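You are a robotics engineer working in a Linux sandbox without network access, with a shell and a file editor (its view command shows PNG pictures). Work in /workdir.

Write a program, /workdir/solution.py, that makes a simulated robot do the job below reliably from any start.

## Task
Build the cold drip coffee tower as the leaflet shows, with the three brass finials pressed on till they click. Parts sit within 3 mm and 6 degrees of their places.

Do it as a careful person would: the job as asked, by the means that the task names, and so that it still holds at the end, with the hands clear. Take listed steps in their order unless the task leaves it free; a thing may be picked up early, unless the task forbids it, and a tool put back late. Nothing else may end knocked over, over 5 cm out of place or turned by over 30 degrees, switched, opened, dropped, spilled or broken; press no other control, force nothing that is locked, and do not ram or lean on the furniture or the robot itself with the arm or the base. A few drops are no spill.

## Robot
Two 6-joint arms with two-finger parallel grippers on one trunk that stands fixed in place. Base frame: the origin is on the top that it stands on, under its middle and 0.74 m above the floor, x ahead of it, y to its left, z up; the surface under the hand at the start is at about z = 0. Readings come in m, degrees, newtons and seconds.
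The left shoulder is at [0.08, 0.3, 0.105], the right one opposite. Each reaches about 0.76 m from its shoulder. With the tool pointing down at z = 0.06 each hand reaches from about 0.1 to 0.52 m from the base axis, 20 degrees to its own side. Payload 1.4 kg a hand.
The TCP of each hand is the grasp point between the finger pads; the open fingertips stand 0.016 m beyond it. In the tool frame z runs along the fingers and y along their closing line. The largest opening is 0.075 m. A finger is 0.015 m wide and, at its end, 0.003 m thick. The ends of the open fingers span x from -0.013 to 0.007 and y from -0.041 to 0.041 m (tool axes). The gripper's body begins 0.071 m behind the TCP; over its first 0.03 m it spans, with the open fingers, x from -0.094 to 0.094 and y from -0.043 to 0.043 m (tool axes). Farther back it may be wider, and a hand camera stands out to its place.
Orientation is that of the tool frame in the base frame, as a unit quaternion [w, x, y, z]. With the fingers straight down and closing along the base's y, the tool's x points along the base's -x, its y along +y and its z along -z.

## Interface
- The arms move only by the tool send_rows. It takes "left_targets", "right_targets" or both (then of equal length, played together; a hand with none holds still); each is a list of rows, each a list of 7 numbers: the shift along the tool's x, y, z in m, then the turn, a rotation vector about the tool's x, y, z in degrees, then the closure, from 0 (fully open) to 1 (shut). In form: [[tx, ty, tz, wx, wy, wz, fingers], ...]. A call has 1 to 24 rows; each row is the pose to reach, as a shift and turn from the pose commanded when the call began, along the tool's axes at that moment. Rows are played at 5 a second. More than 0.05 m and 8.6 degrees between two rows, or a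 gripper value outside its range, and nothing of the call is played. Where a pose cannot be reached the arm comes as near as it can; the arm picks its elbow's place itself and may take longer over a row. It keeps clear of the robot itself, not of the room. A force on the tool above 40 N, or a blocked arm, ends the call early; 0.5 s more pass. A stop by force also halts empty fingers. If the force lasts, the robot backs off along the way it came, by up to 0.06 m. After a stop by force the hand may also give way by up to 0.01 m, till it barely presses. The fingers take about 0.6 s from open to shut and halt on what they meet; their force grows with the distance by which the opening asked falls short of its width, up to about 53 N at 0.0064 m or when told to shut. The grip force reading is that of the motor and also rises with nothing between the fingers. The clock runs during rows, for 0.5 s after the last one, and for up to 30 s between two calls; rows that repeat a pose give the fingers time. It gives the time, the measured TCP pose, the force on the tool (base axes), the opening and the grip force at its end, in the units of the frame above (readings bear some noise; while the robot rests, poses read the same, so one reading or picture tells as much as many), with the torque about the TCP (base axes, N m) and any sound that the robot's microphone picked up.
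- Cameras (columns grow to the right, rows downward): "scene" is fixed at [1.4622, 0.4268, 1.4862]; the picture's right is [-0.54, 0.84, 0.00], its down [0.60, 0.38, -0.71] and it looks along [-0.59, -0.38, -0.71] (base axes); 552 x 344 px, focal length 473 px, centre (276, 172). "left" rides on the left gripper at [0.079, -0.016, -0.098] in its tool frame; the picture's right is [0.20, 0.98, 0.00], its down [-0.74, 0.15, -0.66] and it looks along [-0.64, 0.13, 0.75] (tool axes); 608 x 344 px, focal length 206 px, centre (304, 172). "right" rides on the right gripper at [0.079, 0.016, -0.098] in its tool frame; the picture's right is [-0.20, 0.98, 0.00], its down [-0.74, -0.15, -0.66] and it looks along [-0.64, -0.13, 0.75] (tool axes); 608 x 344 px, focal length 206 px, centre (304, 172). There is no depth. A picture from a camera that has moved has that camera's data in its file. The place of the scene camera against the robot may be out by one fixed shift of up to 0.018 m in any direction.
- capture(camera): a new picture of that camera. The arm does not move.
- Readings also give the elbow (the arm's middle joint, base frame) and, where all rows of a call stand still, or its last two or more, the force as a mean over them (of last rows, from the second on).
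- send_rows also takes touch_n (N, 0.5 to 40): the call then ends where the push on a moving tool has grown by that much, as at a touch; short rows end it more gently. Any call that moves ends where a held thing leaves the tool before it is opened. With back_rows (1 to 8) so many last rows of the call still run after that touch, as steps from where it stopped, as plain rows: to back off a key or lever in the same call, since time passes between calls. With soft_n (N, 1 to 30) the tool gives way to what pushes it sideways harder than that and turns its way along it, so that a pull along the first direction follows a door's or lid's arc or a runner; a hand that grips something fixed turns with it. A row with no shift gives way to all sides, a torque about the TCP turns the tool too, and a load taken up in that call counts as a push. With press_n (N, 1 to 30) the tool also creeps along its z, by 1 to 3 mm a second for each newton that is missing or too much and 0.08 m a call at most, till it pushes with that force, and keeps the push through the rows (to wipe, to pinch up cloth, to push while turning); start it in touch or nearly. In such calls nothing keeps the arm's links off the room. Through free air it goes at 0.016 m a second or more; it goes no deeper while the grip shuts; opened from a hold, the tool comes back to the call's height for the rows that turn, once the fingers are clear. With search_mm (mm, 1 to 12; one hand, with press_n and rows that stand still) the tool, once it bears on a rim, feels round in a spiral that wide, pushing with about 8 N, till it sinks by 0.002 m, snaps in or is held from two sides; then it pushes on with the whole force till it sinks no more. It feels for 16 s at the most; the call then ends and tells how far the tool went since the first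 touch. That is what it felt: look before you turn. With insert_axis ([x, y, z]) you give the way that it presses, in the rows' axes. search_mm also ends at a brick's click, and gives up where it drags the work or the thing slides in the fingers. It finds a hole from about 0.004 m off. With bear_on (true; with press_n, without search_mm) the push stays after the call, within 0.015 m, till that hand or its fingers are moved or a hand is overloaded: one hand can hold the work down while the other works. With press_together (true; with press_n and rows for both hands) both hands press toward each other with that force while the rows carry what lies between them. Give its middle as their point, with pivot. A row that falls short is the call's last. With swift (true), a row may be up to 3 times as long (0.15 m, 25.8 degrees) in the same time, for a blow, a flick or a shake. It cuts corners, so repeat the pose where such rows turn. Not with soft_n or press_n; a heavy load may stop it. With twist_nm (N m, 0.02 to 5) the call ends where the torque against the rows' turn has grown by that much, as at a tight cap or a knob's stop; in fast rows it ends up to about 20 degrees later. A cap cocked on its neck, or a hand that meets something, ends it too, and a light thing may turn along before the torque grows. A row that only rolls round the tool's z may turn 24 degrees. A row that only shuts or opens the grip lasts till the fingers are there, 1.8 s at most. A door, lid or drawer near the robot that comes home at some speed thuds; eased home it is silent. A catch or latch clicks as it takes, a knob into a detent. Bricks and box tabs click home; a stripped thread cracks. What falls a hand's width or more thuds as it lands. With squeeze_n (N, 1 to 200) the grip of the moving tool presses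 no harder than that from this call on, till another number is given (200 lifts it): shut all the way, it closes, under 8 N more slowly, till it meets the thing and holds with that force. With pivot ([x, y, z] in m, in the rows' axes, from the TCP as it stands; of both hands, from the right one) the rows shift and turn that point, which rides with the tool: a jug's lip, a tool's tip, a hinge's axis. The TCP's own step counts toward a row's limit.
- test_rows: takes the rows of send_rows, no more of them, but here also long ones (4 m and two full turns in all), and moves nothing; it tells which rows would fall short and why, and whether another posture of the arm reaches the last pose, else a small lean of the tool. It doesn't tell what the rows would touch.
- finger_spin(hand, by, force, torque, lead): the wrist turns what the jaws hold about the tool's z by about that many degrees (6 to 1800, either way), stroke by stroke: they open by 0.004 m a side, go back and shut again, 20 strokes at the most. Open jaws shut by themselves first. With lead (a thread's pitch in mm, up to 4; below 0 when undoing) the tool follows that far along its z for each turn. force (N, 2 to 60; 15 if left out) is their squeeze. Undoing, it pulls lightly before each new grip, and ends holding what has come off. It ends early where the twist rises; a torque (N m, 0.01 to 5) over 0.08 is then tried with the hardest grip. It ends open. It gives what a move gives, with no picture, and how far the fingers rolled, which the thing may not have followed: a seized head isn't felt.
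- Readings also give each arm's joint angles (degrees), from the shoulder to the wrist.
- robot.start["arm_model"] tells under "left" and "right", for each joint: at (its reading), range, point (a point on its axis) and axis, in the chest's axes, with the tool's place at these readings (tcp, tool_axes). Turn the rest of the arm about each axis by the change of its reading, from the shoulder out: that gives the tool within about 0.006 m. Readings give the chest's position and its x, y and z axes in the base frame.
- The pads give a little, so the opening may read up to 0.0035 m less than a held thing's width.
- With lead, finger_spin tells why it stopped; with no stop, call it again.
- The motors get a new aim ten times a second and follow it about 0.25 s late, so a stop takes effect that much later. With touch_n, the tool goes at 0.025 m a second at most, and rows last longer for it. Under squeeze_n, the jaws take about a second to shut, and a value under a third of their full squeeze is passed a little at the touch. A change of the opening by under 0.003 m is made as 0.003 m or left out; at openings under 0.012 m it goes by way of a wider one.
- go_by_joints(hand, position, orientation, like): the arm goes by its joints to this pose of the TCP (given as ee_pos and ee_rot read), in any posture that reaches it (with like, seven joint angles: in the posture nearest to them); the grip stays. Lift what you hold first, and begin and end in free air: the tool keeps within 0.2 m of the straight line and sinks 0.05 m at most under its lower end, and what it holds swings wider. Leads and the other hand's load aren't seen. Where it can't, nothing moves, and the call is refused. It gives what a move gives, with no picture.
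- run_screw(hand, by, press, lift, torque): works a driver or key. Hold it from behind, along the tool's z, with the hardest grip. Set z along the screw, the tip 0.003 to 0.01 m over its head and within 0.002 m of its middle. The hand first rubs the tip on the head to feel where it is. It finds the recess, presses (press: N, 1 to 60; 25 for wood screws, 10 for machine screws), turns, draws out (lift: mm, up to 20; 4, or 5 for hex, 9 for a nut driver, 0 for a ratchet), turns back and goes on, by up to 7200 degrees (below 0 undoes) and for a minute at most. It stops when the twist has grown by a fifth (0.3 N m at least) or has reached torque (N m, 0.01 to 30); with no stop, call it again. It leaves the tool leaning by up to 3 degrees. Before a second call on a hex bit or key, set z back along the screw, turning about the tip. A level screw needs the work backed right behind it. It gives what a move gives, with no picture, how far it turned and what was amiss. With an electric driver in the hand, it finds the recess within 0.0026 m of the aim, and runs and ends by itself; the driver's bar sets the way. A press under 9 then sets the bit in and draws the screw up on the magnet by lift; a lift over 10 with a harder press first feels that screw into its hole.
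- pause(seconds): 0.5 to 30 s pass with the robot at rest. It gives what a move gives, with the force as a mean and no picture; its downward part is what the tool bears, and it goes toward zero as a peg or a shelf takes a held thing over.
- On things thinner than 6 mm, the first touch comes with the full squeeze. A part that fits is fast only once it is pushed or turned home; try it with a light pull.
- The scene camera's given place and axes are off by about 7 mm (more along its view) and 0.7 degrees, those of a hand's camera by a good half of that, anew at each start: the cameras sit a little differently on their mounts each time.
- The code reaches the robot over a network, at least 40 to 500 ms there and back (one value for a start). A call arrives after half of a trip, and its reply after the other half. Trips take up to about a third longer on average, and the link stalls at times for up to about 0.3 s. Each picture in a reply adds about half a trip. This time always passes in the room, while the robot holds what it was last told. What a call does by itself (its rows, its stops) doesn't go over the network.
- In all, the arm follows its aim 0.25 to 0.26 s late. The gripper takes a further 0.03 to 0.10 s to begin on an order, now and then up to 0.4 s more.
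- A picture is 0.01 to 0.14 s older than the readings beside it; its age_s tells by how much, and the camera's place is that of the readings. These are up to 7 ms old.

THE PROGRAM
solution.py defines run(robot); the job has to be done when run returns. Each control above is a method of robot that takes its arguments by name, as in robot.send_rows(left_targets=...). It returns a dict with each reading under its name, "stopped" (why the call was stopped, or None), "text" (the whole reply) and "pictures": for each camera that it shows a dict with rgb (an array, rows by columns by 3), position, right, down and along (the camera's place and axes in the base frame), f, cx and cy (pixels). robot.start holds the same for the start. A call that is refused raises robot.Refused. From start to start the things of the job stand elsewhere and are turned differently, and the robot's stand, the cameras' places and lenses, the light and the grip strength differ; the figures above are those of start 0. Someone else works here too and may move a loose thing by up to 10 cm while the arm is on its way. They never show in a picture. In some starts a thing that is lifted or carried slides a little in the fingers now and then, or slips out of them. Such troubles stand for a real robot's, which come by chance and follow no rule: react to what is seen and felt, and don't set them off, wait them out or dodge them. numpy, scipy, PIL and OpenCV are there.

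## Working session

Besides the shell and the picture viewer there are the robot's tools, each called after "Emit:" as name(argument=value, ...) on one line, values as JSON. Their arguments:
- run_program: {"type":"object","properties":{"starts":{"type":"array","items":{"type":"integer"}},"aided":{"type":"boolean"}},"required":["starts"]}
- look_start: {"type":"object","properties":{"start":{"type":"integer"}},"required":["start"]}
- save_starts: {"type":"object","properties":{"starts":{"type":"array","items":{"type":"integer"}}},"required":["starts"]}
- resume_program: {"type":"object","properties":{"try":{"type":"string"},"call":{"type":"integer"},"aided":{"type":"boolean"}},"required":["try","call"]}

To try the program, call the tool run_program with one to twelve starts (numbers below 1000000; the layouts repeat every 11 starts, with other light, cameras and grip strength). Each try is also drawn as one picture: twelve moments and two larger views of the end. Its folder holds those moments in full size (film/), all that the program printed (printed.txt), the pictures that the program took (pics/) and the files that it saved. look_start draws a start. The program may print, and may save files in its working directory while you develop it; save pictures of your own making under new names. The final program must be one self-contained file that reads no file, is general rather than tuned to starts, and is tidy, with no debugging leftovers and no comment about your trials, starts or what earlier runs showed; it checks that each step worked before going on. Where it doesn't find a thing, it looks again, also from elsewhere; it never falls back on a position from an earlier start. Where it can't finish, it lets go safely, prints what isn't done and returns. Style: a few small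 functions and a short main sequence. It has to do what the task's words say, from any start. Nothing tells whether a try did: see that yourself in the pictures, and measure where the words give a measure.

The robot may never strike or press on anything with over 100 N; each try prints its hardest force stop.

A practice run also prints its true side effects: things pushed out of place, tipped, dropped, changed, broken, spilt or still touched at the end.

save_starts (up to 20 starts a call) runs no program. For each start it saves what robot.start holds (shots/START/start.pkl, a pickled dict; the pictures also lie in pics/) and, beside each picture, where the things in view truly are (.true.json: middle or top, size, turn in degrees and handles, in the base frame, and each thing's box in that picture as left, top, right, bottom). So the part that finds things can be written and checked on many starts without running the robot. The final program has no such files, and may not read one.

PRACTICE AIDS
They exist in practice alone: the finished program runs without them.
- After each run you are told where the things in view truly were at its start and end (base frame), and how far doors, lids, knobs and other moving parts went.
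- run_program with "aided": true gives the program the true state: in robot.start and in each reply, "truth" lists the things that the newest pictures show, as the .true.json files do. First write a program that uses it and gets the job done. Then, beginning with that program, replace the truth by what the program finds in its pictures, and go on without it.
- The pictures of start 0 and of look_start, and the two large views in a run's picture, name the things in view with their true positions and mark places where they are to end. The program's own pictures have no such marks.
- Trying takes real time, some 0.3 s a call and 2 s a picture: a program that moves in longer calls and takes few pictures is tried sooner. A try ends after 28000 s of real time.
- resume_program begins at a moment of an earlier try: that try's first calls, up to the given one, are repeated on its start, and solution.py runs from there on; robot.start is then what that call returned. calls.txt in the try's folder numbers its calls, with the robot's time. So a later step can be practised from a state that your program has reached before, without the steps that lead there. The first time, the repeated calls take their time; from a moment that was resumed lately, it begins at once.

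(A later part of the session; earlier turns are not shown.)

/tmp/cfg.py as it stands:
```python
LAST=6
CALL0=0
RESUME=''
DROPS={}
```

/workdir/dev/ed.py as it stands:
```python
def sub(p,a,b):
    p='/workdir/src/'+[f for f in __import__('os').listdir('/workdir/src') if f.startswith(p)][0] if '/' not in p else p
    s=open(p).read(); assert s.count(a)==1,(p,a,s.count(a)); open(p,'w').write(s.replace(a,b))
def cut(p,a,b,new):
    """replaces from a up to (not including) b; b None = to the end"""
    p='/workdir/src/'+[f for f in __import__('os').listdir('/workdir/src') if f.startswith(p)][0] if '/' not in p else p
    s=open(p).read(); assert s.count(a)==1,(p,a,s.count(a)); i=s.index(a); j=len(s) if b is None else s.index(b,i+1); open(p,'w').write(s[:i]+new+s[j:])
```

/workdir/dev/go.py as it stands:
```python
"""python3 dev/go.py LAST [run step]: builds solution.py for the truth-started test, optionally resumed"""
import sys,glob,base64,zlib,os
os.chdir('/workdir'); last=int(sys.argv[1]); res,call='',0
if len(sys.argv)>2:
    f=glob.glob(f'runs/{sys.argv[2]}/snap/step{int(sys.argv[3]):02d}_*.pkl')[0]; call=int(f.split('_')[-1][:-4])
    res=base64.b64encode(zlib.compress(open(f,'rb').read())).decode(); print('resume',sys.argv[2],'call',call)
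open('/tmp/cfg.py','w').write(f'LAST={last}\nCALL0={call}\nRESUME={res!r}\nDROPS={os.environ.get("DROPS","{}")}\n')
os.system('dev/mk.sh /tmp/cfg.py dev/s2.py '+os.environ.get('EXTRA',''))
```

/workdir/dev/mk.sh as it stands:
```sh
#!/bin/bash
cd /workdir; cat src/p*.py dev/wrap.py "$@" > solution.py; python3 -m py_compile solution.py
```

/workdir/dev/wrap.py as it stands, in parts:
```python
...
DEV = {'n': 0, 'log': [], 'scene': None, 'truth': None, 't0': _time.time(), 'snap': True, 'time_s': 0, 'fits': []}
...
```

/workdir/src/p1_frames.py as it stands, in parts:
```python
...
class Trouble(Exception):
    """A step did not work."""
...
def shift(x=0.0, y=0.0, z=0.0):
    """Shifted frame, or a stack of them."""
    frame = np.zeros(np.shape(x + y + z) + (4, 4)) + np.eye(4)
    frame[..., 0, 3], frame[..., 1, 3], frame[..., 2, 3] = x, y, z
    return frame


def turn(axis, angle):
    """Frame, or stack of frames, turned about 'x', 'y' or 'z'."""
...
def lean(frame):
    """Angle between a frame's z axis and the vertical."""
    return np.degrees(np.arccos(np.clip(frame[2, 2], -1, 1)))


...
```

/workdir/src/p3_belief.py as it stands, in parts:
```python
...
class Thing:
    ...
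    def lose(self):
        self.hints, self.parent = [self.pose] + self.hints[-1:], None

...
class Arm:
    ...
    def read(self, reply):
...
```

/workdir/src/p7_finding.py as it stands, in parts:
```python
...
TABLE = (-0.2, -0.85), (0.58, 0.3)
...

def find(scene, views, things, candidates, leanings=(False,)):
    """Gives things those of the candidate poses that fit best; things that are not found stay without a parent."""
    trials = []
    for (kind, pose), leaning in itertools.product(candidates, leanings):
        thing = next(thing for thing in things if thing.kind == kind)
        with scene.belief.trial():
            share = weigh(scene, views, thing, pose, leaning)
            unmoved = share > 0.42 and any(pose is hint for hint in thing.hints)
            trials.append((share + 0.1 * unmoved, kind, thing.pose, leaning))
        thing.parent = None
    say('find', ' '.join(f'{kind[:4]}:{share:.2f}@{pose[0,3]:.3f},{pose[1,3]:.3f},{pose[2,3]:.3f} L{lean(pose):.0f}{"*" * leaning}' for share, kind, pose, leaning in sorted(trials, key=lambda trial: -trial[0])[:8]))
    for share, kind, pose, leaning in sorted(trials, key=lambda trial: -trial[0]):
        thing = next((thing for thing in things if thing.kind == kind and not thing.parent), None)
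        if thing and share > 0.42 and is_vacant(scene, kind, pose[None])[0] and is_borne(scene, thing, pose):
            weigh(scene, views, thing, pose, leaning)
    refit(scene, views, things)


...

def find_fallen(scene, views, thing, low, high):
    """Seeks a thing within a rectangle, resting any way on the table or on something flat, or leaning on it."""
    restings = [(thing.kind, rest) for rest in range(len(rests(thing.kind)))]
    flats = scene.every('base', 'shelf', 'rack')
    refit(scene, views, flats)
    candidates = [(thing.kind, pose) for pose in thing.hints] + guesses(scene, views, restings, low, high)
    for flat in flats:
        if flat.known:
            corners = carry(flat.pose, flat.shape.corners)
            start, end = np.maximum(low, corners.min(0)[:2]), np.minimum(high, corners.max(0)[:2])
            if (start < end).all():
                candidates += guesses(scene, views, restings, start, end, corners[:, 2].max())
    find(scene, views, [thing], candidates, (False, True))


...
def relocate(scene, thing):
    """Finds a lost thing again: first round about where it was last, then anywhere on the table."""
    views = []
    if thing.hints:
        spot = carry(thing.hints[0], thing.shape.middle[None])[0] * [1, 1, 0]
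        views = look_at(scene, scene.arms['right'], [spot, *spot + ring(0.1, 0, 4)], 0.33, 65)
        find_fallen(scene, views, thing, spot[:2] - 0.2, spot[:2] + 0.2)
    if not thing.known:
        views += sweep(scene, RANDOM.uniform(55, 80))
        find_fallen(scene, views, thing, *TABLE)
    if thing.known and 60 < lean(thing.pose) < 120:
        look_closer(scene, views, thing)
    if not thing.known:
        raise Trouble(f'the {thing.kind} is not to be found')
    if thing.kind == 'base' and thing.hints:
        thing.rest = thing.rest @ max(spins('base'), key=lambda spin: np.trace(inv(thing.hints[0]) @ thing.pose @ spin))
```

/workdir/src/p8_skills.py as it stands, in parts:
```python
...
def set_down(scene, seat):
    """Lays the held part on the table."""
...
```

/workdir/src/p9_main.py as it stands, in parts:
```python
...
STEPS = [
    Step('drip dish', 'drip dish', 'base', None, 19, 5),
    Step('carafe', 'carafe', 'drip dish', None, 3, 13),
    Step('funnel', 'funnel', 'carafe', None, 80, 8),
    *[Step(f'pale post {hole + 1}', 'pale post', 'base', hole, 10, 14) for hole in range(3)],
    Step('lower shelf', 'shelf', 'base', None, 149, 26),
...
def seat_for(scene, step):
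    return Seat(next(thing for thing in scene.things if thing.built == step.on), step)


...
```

```bash
cd /workdir; cut -c1-200 runs/043_start63/say.txt | grep -v "near\|slide?" | head -70
```

```text
[510 0s 0r] STEP finial 1
[512 810s 3r] choose finial [55.      0.9995  0.9192] [ 0.3376 -0.7323  0.021 ] 0
[516 819s 7r] pick [0.91 0.8 ] [-1.9 -3.8 42.5  5.   9.8 13.5]
[518 821s 8r] pick [0.89 0.87] [ 0.1  0.9 15.9  6.6 -2.3  1.2]
[520 824s 9r] closed 0.0203 [ 0.  -0.1  0.  -0.   0.3 -0.8]
[522 825s 10r] lifted 0.0203 0.84 [-0.7 -0.3 -0.3  3.3  4.9 -6.2]
[522 825s 11r] FORCED DROP
[524 829s 12r] TEXT heard: thud
[525 830s 13r] TROUBLE finial 1 forced drop 
[537 847s 28r] find fini:0.85@0.411,-0.631,0.000 L0 fini:0.77@0.410,-0.632,-0.003 L2* fini:0.48@0.239,-0.586,0.032 L87 fini:0.46@0.232,-0.586,0.032 L87 fini:0.45@0.207,-0.599,0.026 L83* fini:0.45@0.23
[538 855s 30r] choose finial [48.      0.2045  0.9134] [ 0.4121 -0.6291  0.    ] 0
[542 863s 33r] pick [0.88 0.88] [ -3.   -4.5  41.3 -10.4   7.7 -12.9]
[544 865s 34r] pick [0.86 0.86] [ 0.6  1.7 18.1  4.3 -6.5 -4.1]
[547 868s 36r] closed 0.0199 [-1.   0.7  0.5  5.9  3.9  2. ]
[549 870s 37r] lifted 0.0199 0.56 [ -0.8   0.1   0.1  10.6   1.4 -10.7]
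[553 881s 45r] hover [0.86 0.75 0.87 0.73] [ 1.4 -6.9 32.8] 1.3 sd [0.9 0.7 0.3] lag [-0.3 -0.3 -0.  -0.3 -0.  -0.2]
[561 888s 52r] down [0.92 0.74 0.86 0.8 ] [0.5 0.1 1.9] 1.0 sd [0.5 0.3 0.2] lag [ 0.4 -0.2  0.5 -0.4  0.7  0.4]
[565 892s 57r] after [0.88 0.91 0.88 0.89] [0.5 0.1 1.9] 0.6 sd [0.3 0.2 0.2] lag [ 0.3  0.1 -0.1  0.2  0.4  0.2]
[565 892s 57r] pressing [50.     25.4906  0.9482]
[568 896s 59r] pick [ nan 0.91] [-0.7 -2.6 41.2 -1.1  2.4 -5.7]
[570 898s 60r] pick [ nan 0.82] [-1.8 -2.2 16.5  8.3  3.7 -1.7]
[573 902s 62r] closed 0.0199 [-0.3  1.1 -0.8 -3.8 -5.2 -2.5]
[574 904s 65r] press 5 [1.1, 0.2, 7.1] [ 308.8 -310.3  306. ] [ -2.2 -27.5  93.8  68.8  89.3  -2.8] [ 0.   0.9  1.2  4.3 -0.2 -0.1]
[575 905s 67r] press 10 [0.9, 0.5, 7.1] [ 307.6 -311.1  302.4] [ -2.2 -26.8  95.1  73.6  89.6  -2.7] [0.2 1.2 2.5 8.3 0.1 0. ]
[576 906s 69r] press 14 [0.1, -0.2, 12.8] [ 305.8 -310.3  300.5] [ -2.4 -25.8  96.1  77.8  89.7  -2.7] [-0.1  2.3  3.3 12.1  0.3  0.1]
[577 908s 70r] TEXT heard: snap
[577 908s 70r] press 17 [0.5, -0.7, 15.0] [ 305.3 -310.2  298.5] [ -2.3 -25.4  97.1  80.9  89.6  -2.7] [-0.1  2.7  4.  15.1  0.1  0.1]
[582 915s 78r] STEP finial 2
[583 920s 80r] choose finial [52.      0.8029  0.9562] [ 0.2879 -0.7264  0.0216] 0
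[587 929s 83r] pick [0.99 0.93] [-4.1 -0.9 40.2  0.5 17.6 11.6]
[589 931s 84r] pick [0.77 1.  ] [-0.5 -1.8 14.8  1.2  0.5 14.1]
[594 936s 86r] closed 0.0199 [-0.7 -0.1  0.5  1.5  7.3 -5.9]
[596 938s 88r] lifted 0.0199 0.9 [-0.1 -0.4 -0.5  5.   0.8 -6.9]
[596 938s 88r] FORCED DROP
[598 942s 90r] TEXT heard: thud, thud, thud, thud
[599 944s 91r] TEXT heard: thud, thud, thud, thud
[599 944s 91r] TROUBLE finial 2 forced drop 
[611 960s 104r] find fini:0.44@0.386,-0.627,0.032 L87 fini:0.39@0.227,-0.590,0.032 L87 fini:0.38@0.283,-0.597,0.010 L87 fini:0.37@0.233,-0.580,0.022 L0 fini:0.35@0.371,-0.638,0.032 L87 fini:0.34@0.245
[613 969s 108r] find fini:0.48@0.389,-0.628,0.032 L87 fini:0.40@0.364,-0.621,0.032 L87 fini:0.37@0.388,-0.628,0.027 L82* fini:0.33@0.365,-0.621,0.030 L90*
[614 970s 109r] choose finial [90.      0.6709 -1.3814] [ 0.3897 -0.6281  0.0317] 87
[618 979s 112r] pick [0.38 0.38] [ -4.3 -32.3   4.5   8.5   9.4  -3.1]
[618 979s 112r] TROUBLE finial 2 the finial is not where it was 
[630 997s 126r] find fini:0.58@0.384,-0.624,0.032 L87 fini:0.53@0.384,-0.624,0.030 L87* fini:0.48@0.373,-0.638,0.032 L87 fini:0.40@0.370,-0.637,0.031 L88* fini:0.37@0.370,-0.621,0.022 L0 fini:0.33@0.1
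[632 1006s 129r] find fini:0.46@0.384,-0.625,0.032 L87 fini:0.41@0.360,-0.619,0.032 L87 fini:0.38@0.360,-0.619,0.030 L88* fini:0.37@0.384,-0.625,0.031 L87*
[633 1007s 130r] choose finial [90.      0.4862 -1.4043] [ 0.3839 -0.6251  0.0317] 87
[636 1013s 133r] pick [0.41 0.41] [ -8.2 -32.   -2.9   1.8 -19.2  -1.3]
[638 1014s 134r] pick [0.36 0.36] [ 0.9 -8.5  1.4  8.6 -2.1 -4.5]
[640 1017s 135r] closed 0.0 [ 2.4  0.6  0.9  1.2  3.1 -6.6]
[642 1020s 136r] TROUBLE finial 2 the fingers have missed the finial 
[654 1038s 151r] find fini:0.56@0.384,-0.626,0.032 L87 fini:0.50@0.205,-0.602,0.032 L87 fini:0.46@0.385,-0.626,0.032 L87 fini:0.42@0.228,-0.591,0.032 L87 fini:0.42@0.204,-0.603,0.028 L87* fini:0.40@0.
[656 1048s 155r] find fini:0.47@0.388,-0.629,0.032 L87 fini:0.38@0.361,-0.621,0.032 L87 fini:0.34@0.387,-0.629,0.030 L82* fini:0.32@0.363,-0.624,0.029 L89*
[657 1049s 156r] choose finial [90.      0.4531 -1.3873] [ 0.3887 -0.6297  0.0317] 87
[661 1058s 160r] pick [0.47 0.47] [ -2.3 -34.4  -6.4  -7.6  -5.   -4.1]
[664 1060s 161r] pick [0.36 0.36] [  0.9 -12.3  -0.9  -3.6  -8.1   5.5]
[668 1065s 162r] closed 0.0 [ 1.7  1.3 -1.3  2.   3.4 -7.1]
[670 1068s 163r] TROUBLE finial 2 the fingers have missed the finial 
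[682 1087s 179r] find fini:0.44@0.260,-0.597,0.010 L87 fini:0.38@0.197,-0.631,0.032 L87 fini:0.38@0.204,-0.603,0.028 L86* fini:0.38@0.208,-0.604,0.032 L87 fini:0.36@0.384,-0.628,0.028 L86* fini:0.36@0
[711 1157s 240r] find fini:0.54@0.211,-0.232,0.025 L0 fini:0.43@0.194,-0.643,0.032 L87 fini:0.41@0.205,-0.602,0.032 L87 fini:0.41@0.193,-0.654,0.034 L89* fini:0.40@0.249,-0.308,0.296 L87 fini:0.38@0.1
[712 1188s 248r] TROUBLE finial 2 there is no way to hold the finial 
[724 1213s 263r] find fini:0.43@0.266,-0.278,0.159 L0 fini:0.41@0.213,-0.233,0.025 L0 fini:0.41@0.251,-0.197,0.034 L87 fini:0.38@0.250,-0.197,0.035 L84* fini:0.37@0.255,-0.267,0.159 L0 fini:0.35@0.214
[725 1220s 266r] TROUBLE finial 2 there is no way to hold the finial 
[741 1264s 291r] find fini:0.40@0.299,-0.319,0.025 L0 fini:0.38@0.235,-0.240,0.034 L87 fini:0.38@0.307,-0.304,0.034 L87 fini:0.34@0.294,-0.316,0.036 L85* fini:0.33@0.278,-0.303,0.040 L86* fini:0.33@0.
[768 1329s 363r] find fini:0.52@0.213,-0.580,0.032 L87 fini:0.44@0.264,-0.288,0.024 L0 fini:0.44@0.313,-0.323,0.034 L87 fini:0.44@0.213,-0.580,0.029 L86* fini:0.39@0.264,-0.289,0.026 L2* fini:0.38@0.3
[770 1364s 372r] find fini:0.51@0.213,-0.580,0.032 L87 fini:0.47@0.207,-0.604,0.032 L87 fini:0.43@0.212,-0.583,0.030 L86* fini:0.39@0.205,-0.607,0.028 L87*
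[771 1366s 373r] choose finial [90.      0.2981 -0.    ] [ 0.2132 -0.5805  0.0317] 87
[775 1377s 377r] pick [0.59 0.59] [ 13.8  25.2  -6.4 -12.5  15.5  -5.5]
[778 1380s 378r] pick [0.42 0.42] [ 4.6 10.3 -1.4 -8.4 -8.8  2.7]
[781 1383s 379r] closed 0.0 [-0.4 -1.1 -0.6  3.8 -0.9 -2.2]
[783 1386s 380r] TROUBLE finial 2 the fingers have missed the finial 
[795 1405s 394r] find fini:0.52@0.208,-0.577,0.032 L87 fini:0.44@0.207,-0.576,0.032 L87 fini:0.39@0.208,-0.573,0.032 L87 fini:0.37@0.222,-0.589,0.032 L87 fini:0.36@0.207,-0.576,0.031 L90* fini:0.34@0.
```

View /workdir/runs/043_start63/film.png

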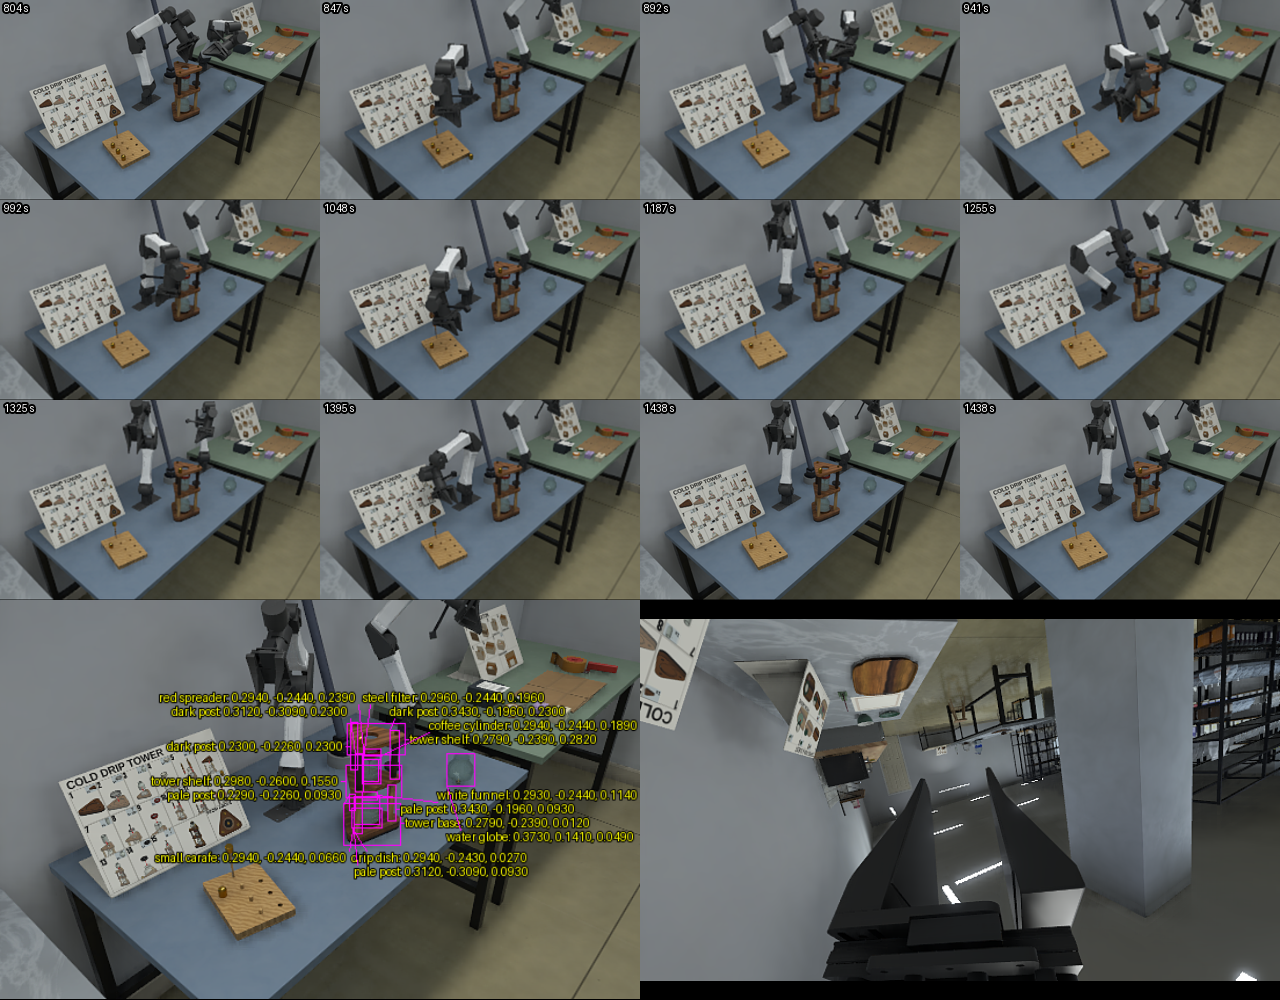

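```bash
cd /workdir; cat > /tmp/edit3.py <<'E'
exec(open('/workdir/dev/ed.py').read())
sub('p7',"def find(scene, views, things, candidates, leanings=(False,)):","def find(scene, views, things, candidates, leanings=(False,), need=0.42):")
sub('p7',"        if thing and share > 0.42 and is_vacant","        if thing and share > need and is_vacant")
sub('p7',"def find_fallen(scene, views, thing, low, high):","def find_fallen(scene, views, thing, low, high, need):")
sub('p7',"    find(scene, views, [thing], candidates, (False, True))\n","    find(scene, views, [thing], candidates, (False, True), need)\n")
sub('p7',"spot[:2] - 0.2, spot[:2] + 0.2)","spot[:2] - 0.2, spot[:2] + 0.2, need=0.6)")
sub('p7',"find_fallen(scene, views, thing, *TABLE)","find_fallen(scene, views, thing, *TABLE, need=0.42)")
sub('p7','''"""Finds a lost thing again: first round about where it was last, then anywhere on the table."""''','''"""Finds a lost thing again: round about where it was last or, if it is not plainly there, anywhere on the table."""''')
E
python3 /tmp/edit3.py; cat > /tmp/ex2.py <<'E'
_holds,_pick,_rests=holds,pick,rests; STAGE={}
def holds(kind,pose):
    h=_holds(kind,pose)
    if kind=='finial' and lean(pose)>30 and STAGE.get(DEV['step'])==1 and DEV['step']!='finial 3' and not DEV['scene'].worker.load: return h[-2:]
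    return h
def pick(scene,part,hold):
    global rests
    _pick(scene,part,hold); STAGE[DEV['step']]=STAGE.get(DEV['step'],0)+1
    if part.kind=='finial' and STAGE[DEV['step']]==1:
        rests=lambda kind:[r for r in _rests(kind) if 60<lean(r)<120]
        try: set_down(scene,seat_for(scene,next(s for s in STEPS if s.name==DEV['step'])))
        finally: rests=_rests
        m=shift(*part.middle); part.lose(); part.hints=[m@turn('z',180)@inv(m)@part.hints[0]]; raise Trouble('test lay')
E
EXTRA=/tmp/ex2.py DROPS="{'lid':7,'needle':5}" python3 dev/go.py 20 036_start63 14; grep -h " find " runs/03[056]_*/say.txt | awk '{print $5}' | cut -d@ -f1 | tr '\n' ' '
```

```text
resume 036_start63 call 510
leaf:0.52 shel:0.94 rack:0.69 filt:0.88 glob:0.74 cara:0.81 leaf:0.88 shel:0.93 rack:0.83 lid:0.89 cara:0.77 leaf:0.92 shel:0.92 rack:0.78 drip:0.88 glob:0.81 leaf:0.89 shel:0.94 rack:0.78 spre:0.86 cara:0.79 fini:0.78 leaf:0.86 shel:0.94 rack:0.81 filt:0.89 cara:0.72 leaf:0.88 shel:0.94 rack:0.92 filt:0.88 coff:0.73 lid:0.88 leaf:0.93 shel:0.95 rack:0.84 drip:0.87 coff:0.76 leaf:0.92 shel:0.93 rack:0.87 lid:0.88 cara:0.81 leaf:0.85 shel:0.95 rack:0.85 lid:0.90 cara:0.76 leaf:0.93 shel:0.95 rack:0.82 lid:0.88 glob:0.81 leaf:0.77 shel:0.92 rack:0.80 lid:0.91 glob:0.78 base:0.79 leaf:0.92 shel:0.93 rack:0.86 spre:0.88 glob:0.76 base:0.70 fini:0.85 leaf:0.82 shel:0.96 rack:0.85 filt:0.87 funn:0.48 cara:0.81 leaf:0.93 shel:0.92 rack:0.87 lid:0.88 coff:0.73 
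```

Emit:
resume_program(try="036_start63", call=510)

```text
start 63: the program ran to its end; ended at 2452 s after 763 calls; force stops 0; side effects: tower needle on the floor; picture: runs/044_start63/film.png
truly, at the start (base frame, m): tower base middle [0.245, -0.266, 0.012], turned 95.0 degrees; drip dish middle [0.429, -0.214, 0.008], turned 107.0 degrees; small carafe middle [0.274, -0.114, 0.044], turned 106.0 degrees; white funnel middle [0.111, -0.158, 0.012], turned 81.0 degrees; pale post middle [0.354, -0.635, 0.091], turned 78.0 degrees; dark post middle [0.344, -0.684, 0.091], turned 78.0 degrees; pale post middle [0.305, -0.625, 0.091], turned 78.0 degrees; dark post middle [0.295, -0.673, 0.091], turned 78.0 degrees; pale post middle [0.257, -0.614, 0.091], turned 78.0 degrees; dark post middle [0.246, -0.663, 0.091], turned 78.0 degrees; tower shelf middle [0.42, -0.451, 0.006], turned 91.0 degrees; tower shelf middle [0.182, -0.468, 0.006], turned 99.0 degrees; coffee cylinder middle [0.435, -0.042, 0.048], turned 94.0 degrees; red spreader middle [0.102, -0.073, 0.01], turned 100.0 degrees; water globe middle [0.373, 0.141, 0.049], turned 112.0 degrees; globe lid middle [0.158, 0.077, 0.009], turned 94.0 degrees
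truly, at the end (base frame, m): tower base middle [0.279, -0.239, 0.012], turned 75.0 degrees; drip dish middle [0.294, -0.243, 0.027], turned 107.0 degrees; small carafe middle [0.294, -0.244, 0.066], turned 78.0 degrees; white funnel middle [0.293, -0.244, 0.114], turned 68.0 degrees; pale post middle [0.312, -0.309, 0.093], turned 103.0 degrees; dark post middle [0.229, -0.226, 0.23], turned 163.0 degrees; pale post middle [0.229, -0.226, 0.093], turned 150.0 degrees; dark post middle [0.343, -0.196, 0.23], turned 133.0 degrees; pale post middle [0.343, -0.196, 0.093], turned 118.0 degrees; dark post middle [0.312, -0.309, 0.23], turned 104.0 degrees; tower shelf middle [0.279, -0.239, 0.282], turned 75.0 degrees; tower shelf middle [0.298, -0.259, 0.155], turned -165.0 degrees; coffee cylinder middle [0.294, -0.244, 0.189], turned 80.0 degrees; steel filter middle [0.296, -0.243, 0.196], turned 56.0 degrees; red spreader middle [0.294, -0.243, 0.239], turned -19.0 degrees; water globe middle [0.296, -0.244, 0.321], turned 70.0 degrees
finial 1: test lay
finial 1: the finial needs another hold
finial 2: test lay
finial 2: the finial needs another hold
finial 3: test lay
lid: forced drop
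needle: forced drop
needle: the needle is not to be found
needle: there is no way to hold the needle
needle: there is no way to hold the needle
needle: the needle is not to be found
needle: the needle is not where it was
needle: the needle is not to be found
needle: the needle is not where it was
undone ['needle']
cpu 348 real 1122
```

```bash
cd /workdir; cut -c1-170 runs/044_start63/say.txt | grep  "find\|choose\|TROUBLE\|closed\|laid\|STEP\|snap\|thud" | head -62
```

```text
[510 0s 0r] STEP finial 1
[512 810s 3r] choose finial [55.      0.9995  0.9192] [ 0.3376 -0.7323  0.021 ] 0
[520 824s 10r] closed 0.0203 [ 0.5  1.   0.9  2.7 -4.   0.2]
[531 858s 45r] laid 1.0 [ 0.2081 -0.3854  0.0097] 87.4551956201869
[531 858s 45r] TROUBLE finial 1 test lay 
[545 887s 65r] find fini:0.86@0.209,-0.388,0.010 L87 fini:0.86@0.207,-0.387,0.010 L87 fini:0.76@0.209,-0.387,0.008 L87* fini:0.76@0.207,-0.386,0.007 L87* fini:0.71@0.231,
[548 903s 70r] find fini:0.87@0.209,-0.387,0.010 L87 fini:0.78@0.209,-0.387,0.007 L87* fini:0.57@0.231,-0.400,0.010 L87 fini:0.44@0.230,-0.400,0.003 L79*
[549 904s 71r] choose finial [90.      1.1278 -0.    ] [ 0.2094 -0.3873  0.0097] 87
[556 912s 74r] closed 0.0262 [ 0.9 -0.2  0.1 -3.1 -3.9  0.8]
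[568 957s 124r] laid 1.0 [ 0.1631 -0.1459  0.0097] 87.4551956201869
[568 957s 124r] TROUBLE finial 1 the finial needs another hold 
[571 962s 126r] choose finial [55.      0.7756  0.8854] [ 0.1631 -0.1459  0.0097] 87
[580 976s 131r] closed 0.0203 [-0.4 -0.  -0.   0.1 -3.5  0.9]
[617 1018s 163r] closed 0.0203 [-0.8 -0.1 -1.1 -2.  -0.2  2.9]
[621 1024s 170r] TEXT heard: snap
[626 1032s 178r] STEP finial 2
[628 1040s 180r] choose finial [55.      0.6331  0.9786] [ 0.2877 -0.7245  0.0216] 0
[636 1053s 186r] closed 0.0203 [-1.2 -0.1  0.7 -7.4 57.  -3.4]
[648 1093s 219r] laid 1.0 [ 0.3625 -0.0727  0.0097] 87.4551956201869
[648 1093s 219r] TROUBLE finial 2 test lay 
[662 1120s 237r] find fini:0.79@0.349,-0.052,0.010 L87 fini:0.70@0.349,-0.053,0.011 L97* fini:0.60@0.355,-0.060,0.002 L28* fini:0.53@0.351,-0.077,0.010 L87 fini:0.50@0.34
[664 1130s 241r] find fini:0.86@0.364,-0.073,0.010 L87 fini:0.78@0.364,-0.073,0.007 L85* fini:0.60@0.350,-0.052,0.010 L87 fini:0.48@0.350,-0.053,0.008 L93*
[665 1132s 241r] choose finial [90.      1.0516 -0.    ] [ 0.3639 -0.0733  0.0097] 87
[672 1143s 246r] closed 0.0262 [ 0.1 -1.3 -0.2  1.6 -0.3 -0.4]
[682 1171s 275r] laid 1.0 [ 0.1841 -0.0119  0.0097] 87.4551956201869
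[682 1171s 275r] TROUBLE finial 2 the finial needs another hold 
[685 1175s 277r] choose finial [70.      0.9043  0.9705] [ 0.1841 -0.0119  0.0097] 87
[695 1188s 281r] closed 0.0203 [ 0.1 -0.6  1.7 13.5  0.   1.7]
[721 1224s 303r] closed 0.0199 [ 0.1  0.6  1.  -3.8  0.6 -1.2]
[725 1229s 310r] TEXT heard: snap
[730 1237s 317r] STEP finial 3
[732 1244s 319r] choose finial [48.      0.4593  0.9694] [ 0.2391 -0.7122  0.0216] 0
[743 1261s 325r] closed 0.0199 [ 1.4 -1.1  1.9 -2.6 33.4 -4. ]
[756 1299s 356r] laid 1.0 [ 0.3473 -0.0432  0.0097] 87.4551956201869
[756 1299s 356r] TROUBLE finial 3 test lay 
[768 1316s 370r] find fini:0.84@0.347,-0.042,0.010 L87 fini:0.76@0.347,-0.041,0.006 L85* fini:0.74@0.332,-0.019,0.010 L87 fini:0.69@0.333,-0.019,0.006 L78* fini:0.61@0.34
[770 1327s 374r] find fini:0.86@0.346,-0.040,0.010 L87 fini:0.78@0.346,-0.040,0.006 L84* fini:0.64@0.332,-0.018,0.010 L87 fini:0.50@0.333,-0.019,0.006 L84*
[771 1329s 375r] choose finial [55.      1.0441  0.929 ] [ 0.3465 -0.0409  0.0097] 87
[778 1338s 378r] closed 0.0203 [ -0.5  -0.7  -0.6 -10.8   3.6   3.6]
[806 1375s 404r] closed 0.0203 [-0.3 -1.3 -0.1 -6.2 -6.7  0.1]
[809 1379s 409r] TEXT heard: snap
[814 1387s 416r] STEP globe
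[816 1393s 418r] choose globe [54.      1.192   1.1103] [0.3731 0.1379 0.    ] 0
[825 1406s 423r] closed 0.0486 [ 0.1  1.7  0.7 10.2  1.4 -1.8]
[848 1438s 451r] STEP lid
[850 1445s 454r] choose lid [50.      1.1489  1.0978] [0.1587 0.0744 0.    ] 0
[860 1458s 459r] closed 0.0546 [ 0.8  0.7  0.1 -0.1 -0.7 -1.2]
[864 1463s 461r] TEXT heard: thud
[865 1465s 462r] TROUBLE lid forced drop 
[877 1484s 473r] find lid:0.93@0.281,0.156,0.000 L0 lid:0.92@0.285,0.160,0.000 L0 lid:0.92@0.290,0.155,0.000 L0 lid:0.85@0.281,0.156,0.002 L2* lid:0.84@0.285,0.160,0.003 
[878 1488s 475r] choose lid [50.      1.1909  0.9292] [0.2822 0.1587 0.    ] 0
[888 1501s 482r] closed 0.0546 [-0.5 -0.3 -1.2 -4.8  3.6 -1. ]
[916 1534s 529r] STEP needle
[918 1543s 534r] choose needle [80.      1.1975  0.6586] [ 0.2112 -0.6505  0.0037] 2
[926 1555s 542r] closed 0.0185 [-0.1  0.9  0.4 -2.   0.8  1.5]
[932 1564s 552r] TEXT heard: thud, thud
[933 1565s 553r] TEXT heard: thud, thud, thud, thud
[933 1565s 553r] TROUBLE needle forced drop 
[945 1585s 575r] find need:0.52@0.281,-0.590,0.002 L86 need:0.52@0.251,-0.582,0.002 L86 need:0.46@0.207,-0.571,0.002 L86 need:0.45@0.213,-0.574,0.003 L90* need:0.44@0.212
[975 1662s 646r] find need:0.45@0.179,-0.724,0.024 L86 need:0.44@0.370,-0.220,0.028 L86 need:0.44@0.370,-0.217,0.025 L86* need:0.43@0.219,-0.731,0.024 L86 need:0.42@0.218
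[978 1687s 658r] find need:0.42@0.291,-0.749,0.024 L86 need:0.41@0.174,-0.724,0.024 L86 need:0.40@0.292,-0.747,0.024 L91* need:0.33@0.170,-0.724,0.020 L87*
[978 1687s 658r] TROUBLE needle the needle is not to be found 
```

```bash
cd /workdir; mkdir -p /tmp/src_bak12; cp src/* /tmp/src_bak12/; python3 dev/final.py /tmp/f.py; python3 dev/go.py 20
```

```text
unused top set()
unused attrs set() set()
1954 lines; over 130: [] over 120: 0
```

Emit:
run_program(starts=[85,86,87,88,89,90,91,92])

```text
start 85: the program ran to its end; ended at 1151 s after 770 calls; force stops 0; side effects: none; picture: runs/045_start85/film.png
truly, at the start (base frame, m): tower base middle [0.245, -0.266, 0.012], turned 95.0 degrees; drip dish middle [0.429, -0.214, 0.008], turned 107.0 degrees; small carafe middle [0.274, -0.114, 0.044], turned 106.0 degrees; white funnel middle [0.111, -0.158, 0.012], turned 81.0 degrees; pale post middle [0.354, -0.635, 0.091], turned 78.0 degrees; dark post middle [0.344, -0.684, 0.091], turned 78.0 degrees; pale post middle [0.305, -0.625, 0.091], turned 78.0 degrees; dark post middle [0.295, -0.673, 0.091], turned 78.0 degrees; pale post middle [0.257, -0.614, 0.091], turned 78.0 degrees; dark post middle [0.246, -0.663, 0.091], turned 78.0 degrees; tower shelf middle [0.42, -0.451, 0.006], turned 91.0 degrees; tower shelf middle [0.182, -0.468, 0.006], turned 99.0 degrees; coffee cylinder middle [0.435, -0.042, 0.048], turned 94.0 degrees; red spreader middle [0.102, -0.073, 0.01], turned 100.0 degrees; water globe middle [0.373, 0.141, 0.049], turned 112.0 degrees; drip needle middle [0.199, -0.654, 0.065], turned 78.0 degrees
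truly, at the end (base frame, m): tower base middle [0.274, -0.243, 0.012], turned 78.0 degrees; drip dish middle [0.291, -0.246, 0.027], turned 94.0 degrees; small carafe middle [0.289, -0.247, 0.066], turned 79.0 degrees; white funnel middle [0.289, -0.246, 0.114], turned 70.0 degrees; pale post middle [0.311, -0.311, 0.093], turned 109.0 degrees; dark post middle [0.224, -0.232, 0.23], turned 149.0 degrees; pale post middle [0.224, -0.232, 0.093], turned 152.0 degrees; dark post middle [0.336, -0.196, 0.23], turned 141.0 degrees; pale post middle [0.336, -0.196, 0.093], turned 124.0 degrees; dark post middle [0.311, -0.31, 0.23], turned 108.0 degrees; tower shelf middle [0.275, -0.243, 0.282], turned 78.0 degrees; tower shelf middle [0.296, -0.262, 0.155], turned -162.0 degrees; coffee cylinder middle [0.292, -0.247, 0.189], turned 82.0 degrees; steel filter middle [0.292, -0.248, 0.196], turned 59.0 degrees; red spreader middle [0.292, -0.247, 0.239], turned -15.0 degrees; water globe middle [0.291, -0.246, 0.321], turned 70.0 degrees
The tower is built.
cpu 138 real 1021

start 86: the program ran to its end; ended at 1172 s after 776 calls; force stops 0; side effects: none; picture: runs/045_start86/film.png
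truly, at the start (base frame, m): tower base middle [0.232, -0.283, 0.012], turned 93.0 degrees; drip dish middle [0.286, -0.115, 0.008], turned 79.0 degrees; small carafe middle [0.176, -0.121, 0.044], turned 112.0 degrees; white funnel middle [-0.048, -0.234, 0.012], turned 69.0 degrees; pale post middle [0.249, -0.635, 0.091], turned 100.0 degrees; dark post middle [0.257, -0.684, 0.091], turned 100.0 degrees; pale post middle [0.2, -0.643, 0.091], turned 100.0 degrees; dark post middle [0.208, -0.693, 0.091], turned 100.0 degrees; pale post middle [0.15, -0.652, 0.091], turned 100.0 degrees; dark post middle [0.159, -0.701, 0.091], turned 100.0 degrees; tower shelf middle [0.284, -0.476, 0.006], turned 93.0 degrees; tower shelf middle [0.074, -0.477, 0.006], turned 86.0 degrees; coffee cylinder middle [0.313, 0.005, 0.048], turned 85.0 degrees; steel filter middle [0.198, 0.001, 0.031], turned 101.0 degrees; red spreader middle [0.106, -0.008, 0.01], turned 100.0 degrees; water globe middle [0.316, 0.106, 0.049], turned 82.0 degrees
truly, at the end (base frame, m): tower base middle [0.28, -0.285, 0.012], turned 94.0 degrees; drip dish middle [0.298, -0.285, 0.027], turned 38.0 degrees; small carafe middle [0.296, -0.284, 0.066], turned 57.0 degrees; white funnel middle [0.297, -0.284, 0.114], turned -32.0 degrees; pale post middle [0.335, -0.34, 0.093], turned 94.0 degrees; dark post middle [0.335, -0.341, 0.23], turned -84.0 degrees; pale post middle [0.328, -0.223, 0.093], turned -72.0 degrees; dark post middle [0.328, -0.223, 0.23], turned -86.0 degrees; pale post middle [0.229, -0.288, 0.093], turned 167.0 degrees; dark post middle [0.229, -0.288, 0.23], turned -132.0 degrees; tower shelf middle [0.281, -0.285, 0.282], turned 94.0 degrees; tower shelf middle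 [0.306, -0.298, 0.155], turned -147.0 degrees; coffee cylinder middle [0.298, -0.284, 0.189], turned 45.0 degrees; steel filter middle [0.299, -0.284, 0.196], turned 46.0 degrees; red spreader middle [0.298, -0.284, 0.239], turned -64.0 degrees; water globe middle [0.298, -0.285, 0.321], turned 32.0 degrees
The tower is built.
cpu 138 real 1022

start 87: the program ran to its end; ended at 1282 s after 747 calls; force stops 0; side effects: none; picture: runs/045_start87/film.png
truly, at the start (base frame, m): tower base middle [0.307, -0.285, 0.012], turned 95.0 degrees; drip dish middle [0.412, -0.109, 0.008], turned 98.0 degrees; white funnel middle [0.135, -0.096, 0.012], turned 68.0 degrees; pale post middle [0.28, -0.614, 0.091], turned 104.0 degrees; dark post middle [0.291, -0.663, 0.091], turned 104.0 degrees; pale post middle [0.231, -0.626, 0.091], turned 104.0 degrees; dark post middle [0.243, -0.674, 0.091], turned 104.0 degrees; pale post middle [0.182, -0.638, 0.091], turned 104.0 degrees; dark post middle [0.194, -0.686, 0.091], turned 104.0 degrees; tower shelf middle [0.404, -0.485, 0.006], turned 91.0 degrees; tower shelf middle [0.13, -0.473, 0.006], turned 89.0 degrees; coffee cylinder middle [0.388, -0.008, 0.048], turned 86.0 degrees; steel filter middle [0.295, 0.02, 0.031], turned 100.0 degrees; red spreader middle [0.173, 0.016, 0.01], turned 86.0 degrees; water globe middle [0.351, 0.139, 0.049], turned 90.0 degrees; globe lid middle [0.214, 0.128, 0.009], turned 87.0 degrees
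truly, at the end (base frame, m): tower base middle [0.307, -0.285, 0.012], turned 95.0 degrees; drip dish middle [0.324, -0.285, 0.027], turned 57.0 degrees; small carafe middle [0.324, -0.284, 0.066], turned 50.0 degrees; pale post middle [0.363, -0.339, 0.093], turned 95.0 degrees; dark post middle [0.364, -0.339, 0.23], turned -84.0 degrees; pale post middle [0.256, -0.29, 0.093], turned 170.0 degrees; dark post middle [0.352, -0.223, 0.23], turned -84.0 degrees; pale post middle [0.352, -0.222, 0.093], turned 139.0 degrees; dark post middle [0.257, -0.29, 0.23], turned -129.0 degrees; tower shelf middle [0.308, -0.286, 0.282], turned 95.0 degrees; tower shelf middle [0.334, -0.298, 0.155], turned -145.0 degrees; coffee cylinder middle [0.324, -0.284, 0.189], turned 49.0 degrees; steel filter middle [0.325, -0.284, 0.196], turned 46.0 degrees; red spreader middle [0.325, -0.283, 0.239], turned 2.0 degrees; water globe middle [0.325, -0.285, 0.321], turned 37.0 degrees; globe lid middle [0.324, -0.286, 0.372], turned 16.0 degrees
The tower is built.
cpu 138 real 1081

start 88: the program ran to its end; ended at 1290 s after 743 calls; force stops 0; side effects: none; picture: runs/045_start88/film.png
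truly, at the start (base frame, m): tower base middle [0.26, -0.222, 0.012], turned 88.0 degrees; drip dish middle [0.482, -0.194, 0.008], turned 124.0 degrees; small carafe middle [0.336, -0.058, 0.044], turned 60.0 degrees; white funnel middle [0.221, -0.066, 0.012], turned 111.0 degrees; pale post middle [0.345, -0.621, 0.091], turned 77.0 degrees; dark post middle [0.334, -0.67, 0.091], turned 77.0 degrees; pale post middle [0.297, -0.61, 0.091], turned 77.0 degrees; dark post middle [0.285, -0.659, 0.091], turned 77.0 degrees; pale post middle [0.248, -0.599, 0.091], turned 77.0 degrees; dark post middle [0.237, -0.647, 0.091], turned 77.0 degrees; tower shelf middle [0.448, -0.403, 0.006], turned 79.0 degrees; tower shelf middle [0.228, -0.442, 0.006], turned 87.0 degrees; coffee cylinder middle [0.463, -0.049, 0.048], turned 75.0 degrees; steel filter middle [0.334, 0.062, 0.031], turned 105.0 degrees; red spreader middle [0.189, 0.04, 0.01], turned 107.0 degrees; water globe middle [0.433, 0.149, 0.049], turned 73.0 degrees
truly, at the end (base frame, m): tower base middle [0.263, -0.224, 0.012], turned 70.0 degrees; drip dish middle [0.279, -0.228, 0.027], turned 121.0 degrees; small carafe middle [0.278, -0.229, 0.066], turned 36.0 degrees; pale post middle [0.29, -0.296, 0.093], turned 115.0 degrees; dark post middle [0.216, -0.206, 0.23], turned 173.0 degrees; pale post middle [0.331, -0.186, 0.093], turned 118.0 degrees; dark post middle [0.331, -0.186, 0.23], turned 131.0 degrees; pale post middle [0.215, -0.206, 0.093], turned 143.0 degrees; dark post middle [0.291, -0.296, 0.23], turned 100.0 degrees; tower shelf middle [0.263, -0.224, 0.282], turned 70.0 degrees; tower shelf middle [0.263, -0.224, 0.155], turned 70.0 degrees; coffee cylinder middle [0.279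, -0.23, 0.189], turned 70.0 degrees; steel filter middle [0.28, -0.23, 0.196], turned 69.0 degrees; water globe middle [0.279, -0.229, 0.321], turned 101.0 degrees; globe lid middle [0.277, -0.229, 0.372], turned 68.0 degrees; drip needle middle [0.277, -0.229, 0.338], turned -170.0 degrees
The tower is built.
cpu 140 real 1094

start 89: the program ran to its end; ended at 1589 s after 889 calls; force stops 0; side effects: none; picture: runs/045_start89/film.png
truly, at the start (base frame, m): tower base middle [0.219, -0.272, 0.012], turned 81.0 degrees; drip dish middle [0.428, -0.171, 0.008], turned 99.0 degrees; small carafe middle [0.303, -0.104, 0.044], turned 74.0 degrees; white funnel middle [0.204, -0.096, 0.012], turned 115.0 degrees; pale post middle [0.241, -0.617, 0.091], turned 99.0 degrees; dark post middle [0.249, -0.667, 0.091], turned 99.0 degrees; pale post middle [0.191, -0.625, 0.091], turned 99.0 degrees; dark post middle [0.199, -0.675, 0.091], turned 99.0 degrees; pale post middle [0.142, -0.633, 0.091], turned 99.0 degrees; dark post middle [0.15, -0.683, 0.091], turned 99.0 degrees; tower shelf middle [0.403, -0.516, 0.006], turned 101.0 degrees; tower shelf middle [0.165, -0.475, 0.006], turned 93.0 degrees; coffee cylinder middle [0.436, 0.003, 0.048], turned 103.0 degrees; steel filter middle [0.335, 0.007, 0.031], turned 76.0 degrees; red spreader middle [0.189, 0.018, 0.01], turned 89.0 degrees; water globe middle [0.397, 0.11, 0.049], turned 104.0 degrees
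truly, at the end (base frame, m): tower base middle [0.265, -0.247, 0.012], turned 58.0 degrees; drip dish middle [0.279, -0.256, 0.027], turned 83.0 degrees; small carafe middle [0.278, -0.255, 0.066], turned 41.0 degrees; white funnel middle [0.278, -0.255, 0.114], turned 68.0 degrees; pale post middle [0.339, -0.224, 0.093], turned 178.0 degrees; dark post middle [0.277, -0.324, 0.23], turned -105.0 degrees; pale post middle [0.221, -0.22, 0.093], turned -168.0 degrees; dark post middle [0.339, -0.224, 0.23], turned -121.0 degrees; pale post middle [0.277, -0.324, 0.093], turned -105.0 degrees; dark post middle [0.221, -0.22, 0.23], turned -107.0 degrees; tower shelf middle [0.265, -0.247, 0.282], turned 58.0 degrees; tower shelf middle [0.279, -0.273, 0.155], turned 178.0 degrees; coffee cylinder middle [0.279, -0.256, 0.189], turned 74.0 degrees; steel filter middle [0.279, -0.255, 0.196], turned 44.0 degrees; red spreader middle [0.278, -0.256, 0.239], turned 25.0 degrees; water globe middle [0.279, -0.257, 0.321], turned 56.0 degrees
upper shelf: the part has slipped out of the fingers
The tower is built.
cpu 163 real 1312

start 90: the program ran to its end; ended at 1360 s after 832 calls; force stops 0; side effects: none; picture: runs/045_start90/film.png
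truly, at the start (base frame, m): tower base middle [0.298, -0.283, 0.012], turned 87.0 degrees; drip dish middle [0.414, -0.106, 0.008], turned 89.0 degrees; white funnel middle [0.128, -0.193, 0.012], turned 62.0 degrees; pale post middle [0.226, -0.615, 0.091], turned 105.0 degrees; dark post middle [0.239, -0.663, 0.091], turned 105.0 degrees; pale post middle [0.177, -0.628, 0.091], turned 105.0 degrees; dark post middle [0.19, -0.676, 0.091], turned 105.0 degrees; pale post middle [0.129, -0.641, 0.091], turned 105.0 degrees; dark post middle [0.142, -0.689, 0.091], turned 105.0 degrees; tower shelf middle [0.386, -0.496, 0.006], turned 87.0 degrees; tower shelf middle [0.208, -0.475, 0.006], turned 90.0 degrees; coffee cylinder middle [0.445, -0.005, 0.048], turned 103.0 degrees; steel filter middle [0.318, -0.013, 0.031], turned 68.0 degrees; red spreader middle [0.201, 0.007, 0.01], turned 98.0 degrees; water globe middle [0.405, 0.136, 0.049], turned 75.0 degrees; globe lid middle [0.191, 0.121, 0.009], turned 116.0 degrees
truly, at the end (base frame, m): tower base middle [0.298, -0.283, 0.012], turned 87.0 degrees; drip dish middle [0.315, -0.284, 0.027], turned 55.0 degrees; small carafe middle [0.314, -0.284, 0.066], turned 67.0 degrees; pale post middle [0.345, -0.345, 0.093], turned 87.0 degrees; dark post middle [0.345, -0.345, 0.23], turned -92.0 degrees; pale post middle [0.352, -0.228, 0.093], turned 132.0 degrees; dark post middle [0.352, -0.228, 0.23], turned -92.0 degrees; dark post middle [0.248, -0.281, 0.23], turned -104.0 degrees; tower shelf middle [0.298, -0.284, 0.155], turned 87.0 degrees; tower shelf middle [0.299, -0.283, 0.282], turned 87.0 degrees; coffee cylinder middle [0.315, -0.284, 0.189], turned 73.0 degrees; steel filter middle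 [0.316, -0.283, 0.196], turned 22.0 degrees; red spreader middle [0.315, -0.284, 0.239], turned 33.0 degrees; water globe middle [0.316, -0.285, 0.321], turned 40.0 degrees; globe lid middle [0.317, -0.286, 0.372], turned 35.0 degrees; drip needle middle [0.316, -0.286, 0.338], turned -168.0 degrees
carafe: the carafe is not where it was
lower shelf: the part has slipped out of the fingers
lower shelf: the part has slipped out of the fingers
upper shelf: the shelf is not where it was
The tower is built.
cpu 171 real 1156

start 91: the program ran to its end; ended at 1149 s after 757 calls; force stops 0; side effects: none; picture: runs/045_start91/film.png
truly, at the start (base frame, m): tower base middle [0.24, -0.267, 0.012], turned 101.0 degrees; drip dish middle [0.398, -0.137, 0.008], turned 84.0 degrees; white funnel middle [0.183, -0.113, 0.012], turned 79.0 degrees; pale post middle [0.359, -0.615, 0.091], turned 86.0 degrees; dark post middle [0.356, -0.664, 0.091], turned 86.0 degrees; pale post middle [0.31, -0.611, 0.091], turned 86.0 degrees; dark post middle [0.306, -0.661, 0.091], turned 86.0 degrees; pale post middle [0.26, -0.607, 0.091], turned 86.0 degrees; dark post middle [0.256, -0.657, 0.091], turned 86.0 degrees; tower shelf middle [0.411, -0.471, 0.006], turned 96.0 degrees; tower shelf middle [0.217, -0.481, 0.006], turned 90.0 degrees; coffee cylinder middle [0.391, 0.05, 0.048], turned 94.0 degrees; steel filter middle [0.298, 0.016, 0.031], turned 107.0 degrees; water globe middle [0.4, 0.15, 0.049], turned 82.0 degrees; globe lid middle [0.144, 0.107, 0.009], turned 63.0 degrees; drip needle middle [0.208, -0.655, 0.065], turned 86.0 degrees
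truly, at the end (base frame, m): tower base middle [0.282, -0.266, 0.012], turned 101.0 degrees; drip dish middle [0.3, -0.262, 0.027], turned 64.0 degrees; small carafe middle [0.298, -0.263, 0.066], turned 65.0 degrees; pale post middle [0.343, -0.314, 0.093], turned 101.0 degrees; dark post middle [0.232, -0.276, 0.23], turned 146.0 degrees; pale post middle [0.232, -0.276, 0.093], turned 146.0 degrees; dark post middle [0.321, -0.198, 0.23], turned 162.0 degrees; pale post middle [0.321, -0.199, 0.093], turned 146.0 degrees; dark post middle [0.344, -0.315, 0.23], turned 132.0 degrees; tower shelf middle [0.283, -0.266, 0.282], turned 101.0 degrees; tower shelf middle [0.31, -0.275, 0.155], turned -139.0 degrees; coffee cylinder middle [0.3, -0.262, 0.189], turned 63.0 degrees; steel filter middle [0.301, -0.262, 0.196], turned 74.0 degrees; red spreader middle [0.3, -0.262, 0.239], turned -38.0 degrees; water globe middle [0.3, -0.264, 0.321], turned 48.0 degrees; globe lid middle [0.299, -0.263, 0.372], turned -47.0 degrees
The tower is built.
cpu 141 real 1018

start 92: the program ran to its end; ended at 1498 s after 822 calls; force stops 0; side effects: none; picture: runs/045_start92/film.png
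truly, at the start (base frame, m): tower base middle [0.253, -0.288, 0.012], turned 87.0 degrees; drip dish middle [0.451, -0.189, 0.008], turned 92.0 degrees; small carafe middle [0.277, -0.106, 0.044], turned 70.0 degrees; white funnel middle [0.159, -0.109, 0.012], turned 74.0 degrees; pale post middle [0.243, -0.641, 0.091], turned 96.0 degrees; dark post middle [0.248, -0.691, 0.091], turned 96.0 degrees; pale post middle [0.193, -0.646, 0.091], turned 96.0 degrees; dark post middle [0.198, -0.696, 0.091], turned 96.0 degrees; pale post middle [0.144, -0.651, 0.091], turned 96.0 degrees; dark post middle [0.148, -0.701, 0.091], turned 96.0 degrees; tower shelf middle [0.397, -0.514, 0.006], turned 84.0 degrees; tower shelf middle [0.19, -0.507, 0.006], turned 91.0 degrees; coffee cylinder middle [0.443, -0.058, 0.048], turned 75.0 degrees; steel filter middle [0.297, 0.019, 0.031], turned 65.0 degrees; red spreader middle [0.191, 0.018, 0.01], turned 71.0 degrees; water globe middle [0.408, 0.143, 0.049], turned 69.0 degrees
truly, at the end (base frame, m): tower base middle [0.287, -0.28, 0.012], turned 64.0 degrees; drip dish middle [0.302, -0.288, 0.027], turned 68.0 degrees; small carafe middle [0.302, -0.288, 0.066], turned 33.0 degrees; pale post middle [0.307, -0.355, 0.093], turned 95.0 degrees; dark post middle [0.307, -0.355, 0.23], turned -100.0 degrees; pale post middle [0.359, -0.25, 0.093], turned -130.0 degrees; dark post middle [0.359, -0.25, 0.23], turned -113.0 degrees; pale post middle [0.242, -0.258, 0.093], turned 165.0 degrees; dark post middle [0.242, -0.258, 0.23], turned -101.0 degrees; tower shelf middle [0.288, -0.28, 0.282], turned 64.0 degrees; tower shelf middle [0.304, -0.304, 0.155], turned -176.0 degrees; coffee cylinder middle [0.303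, -0.287, 0.189], turned 34.0 degrees; steel filter middle [0.304, -0.286, 0.196], turned 10.0 degrees; water globe middle [0.302, -0.288, 0.321], turned 13.0 degrees; globe lid middle [0.302, -0.288, 0.372], turned 2.0 degrees; drip needle middle [0.302, -0.288, 0.338], turned -176.0 degrees
coffee cylinder: the part has slipped out of the fingers
The tower is built.
cpu 142 real 1193
```

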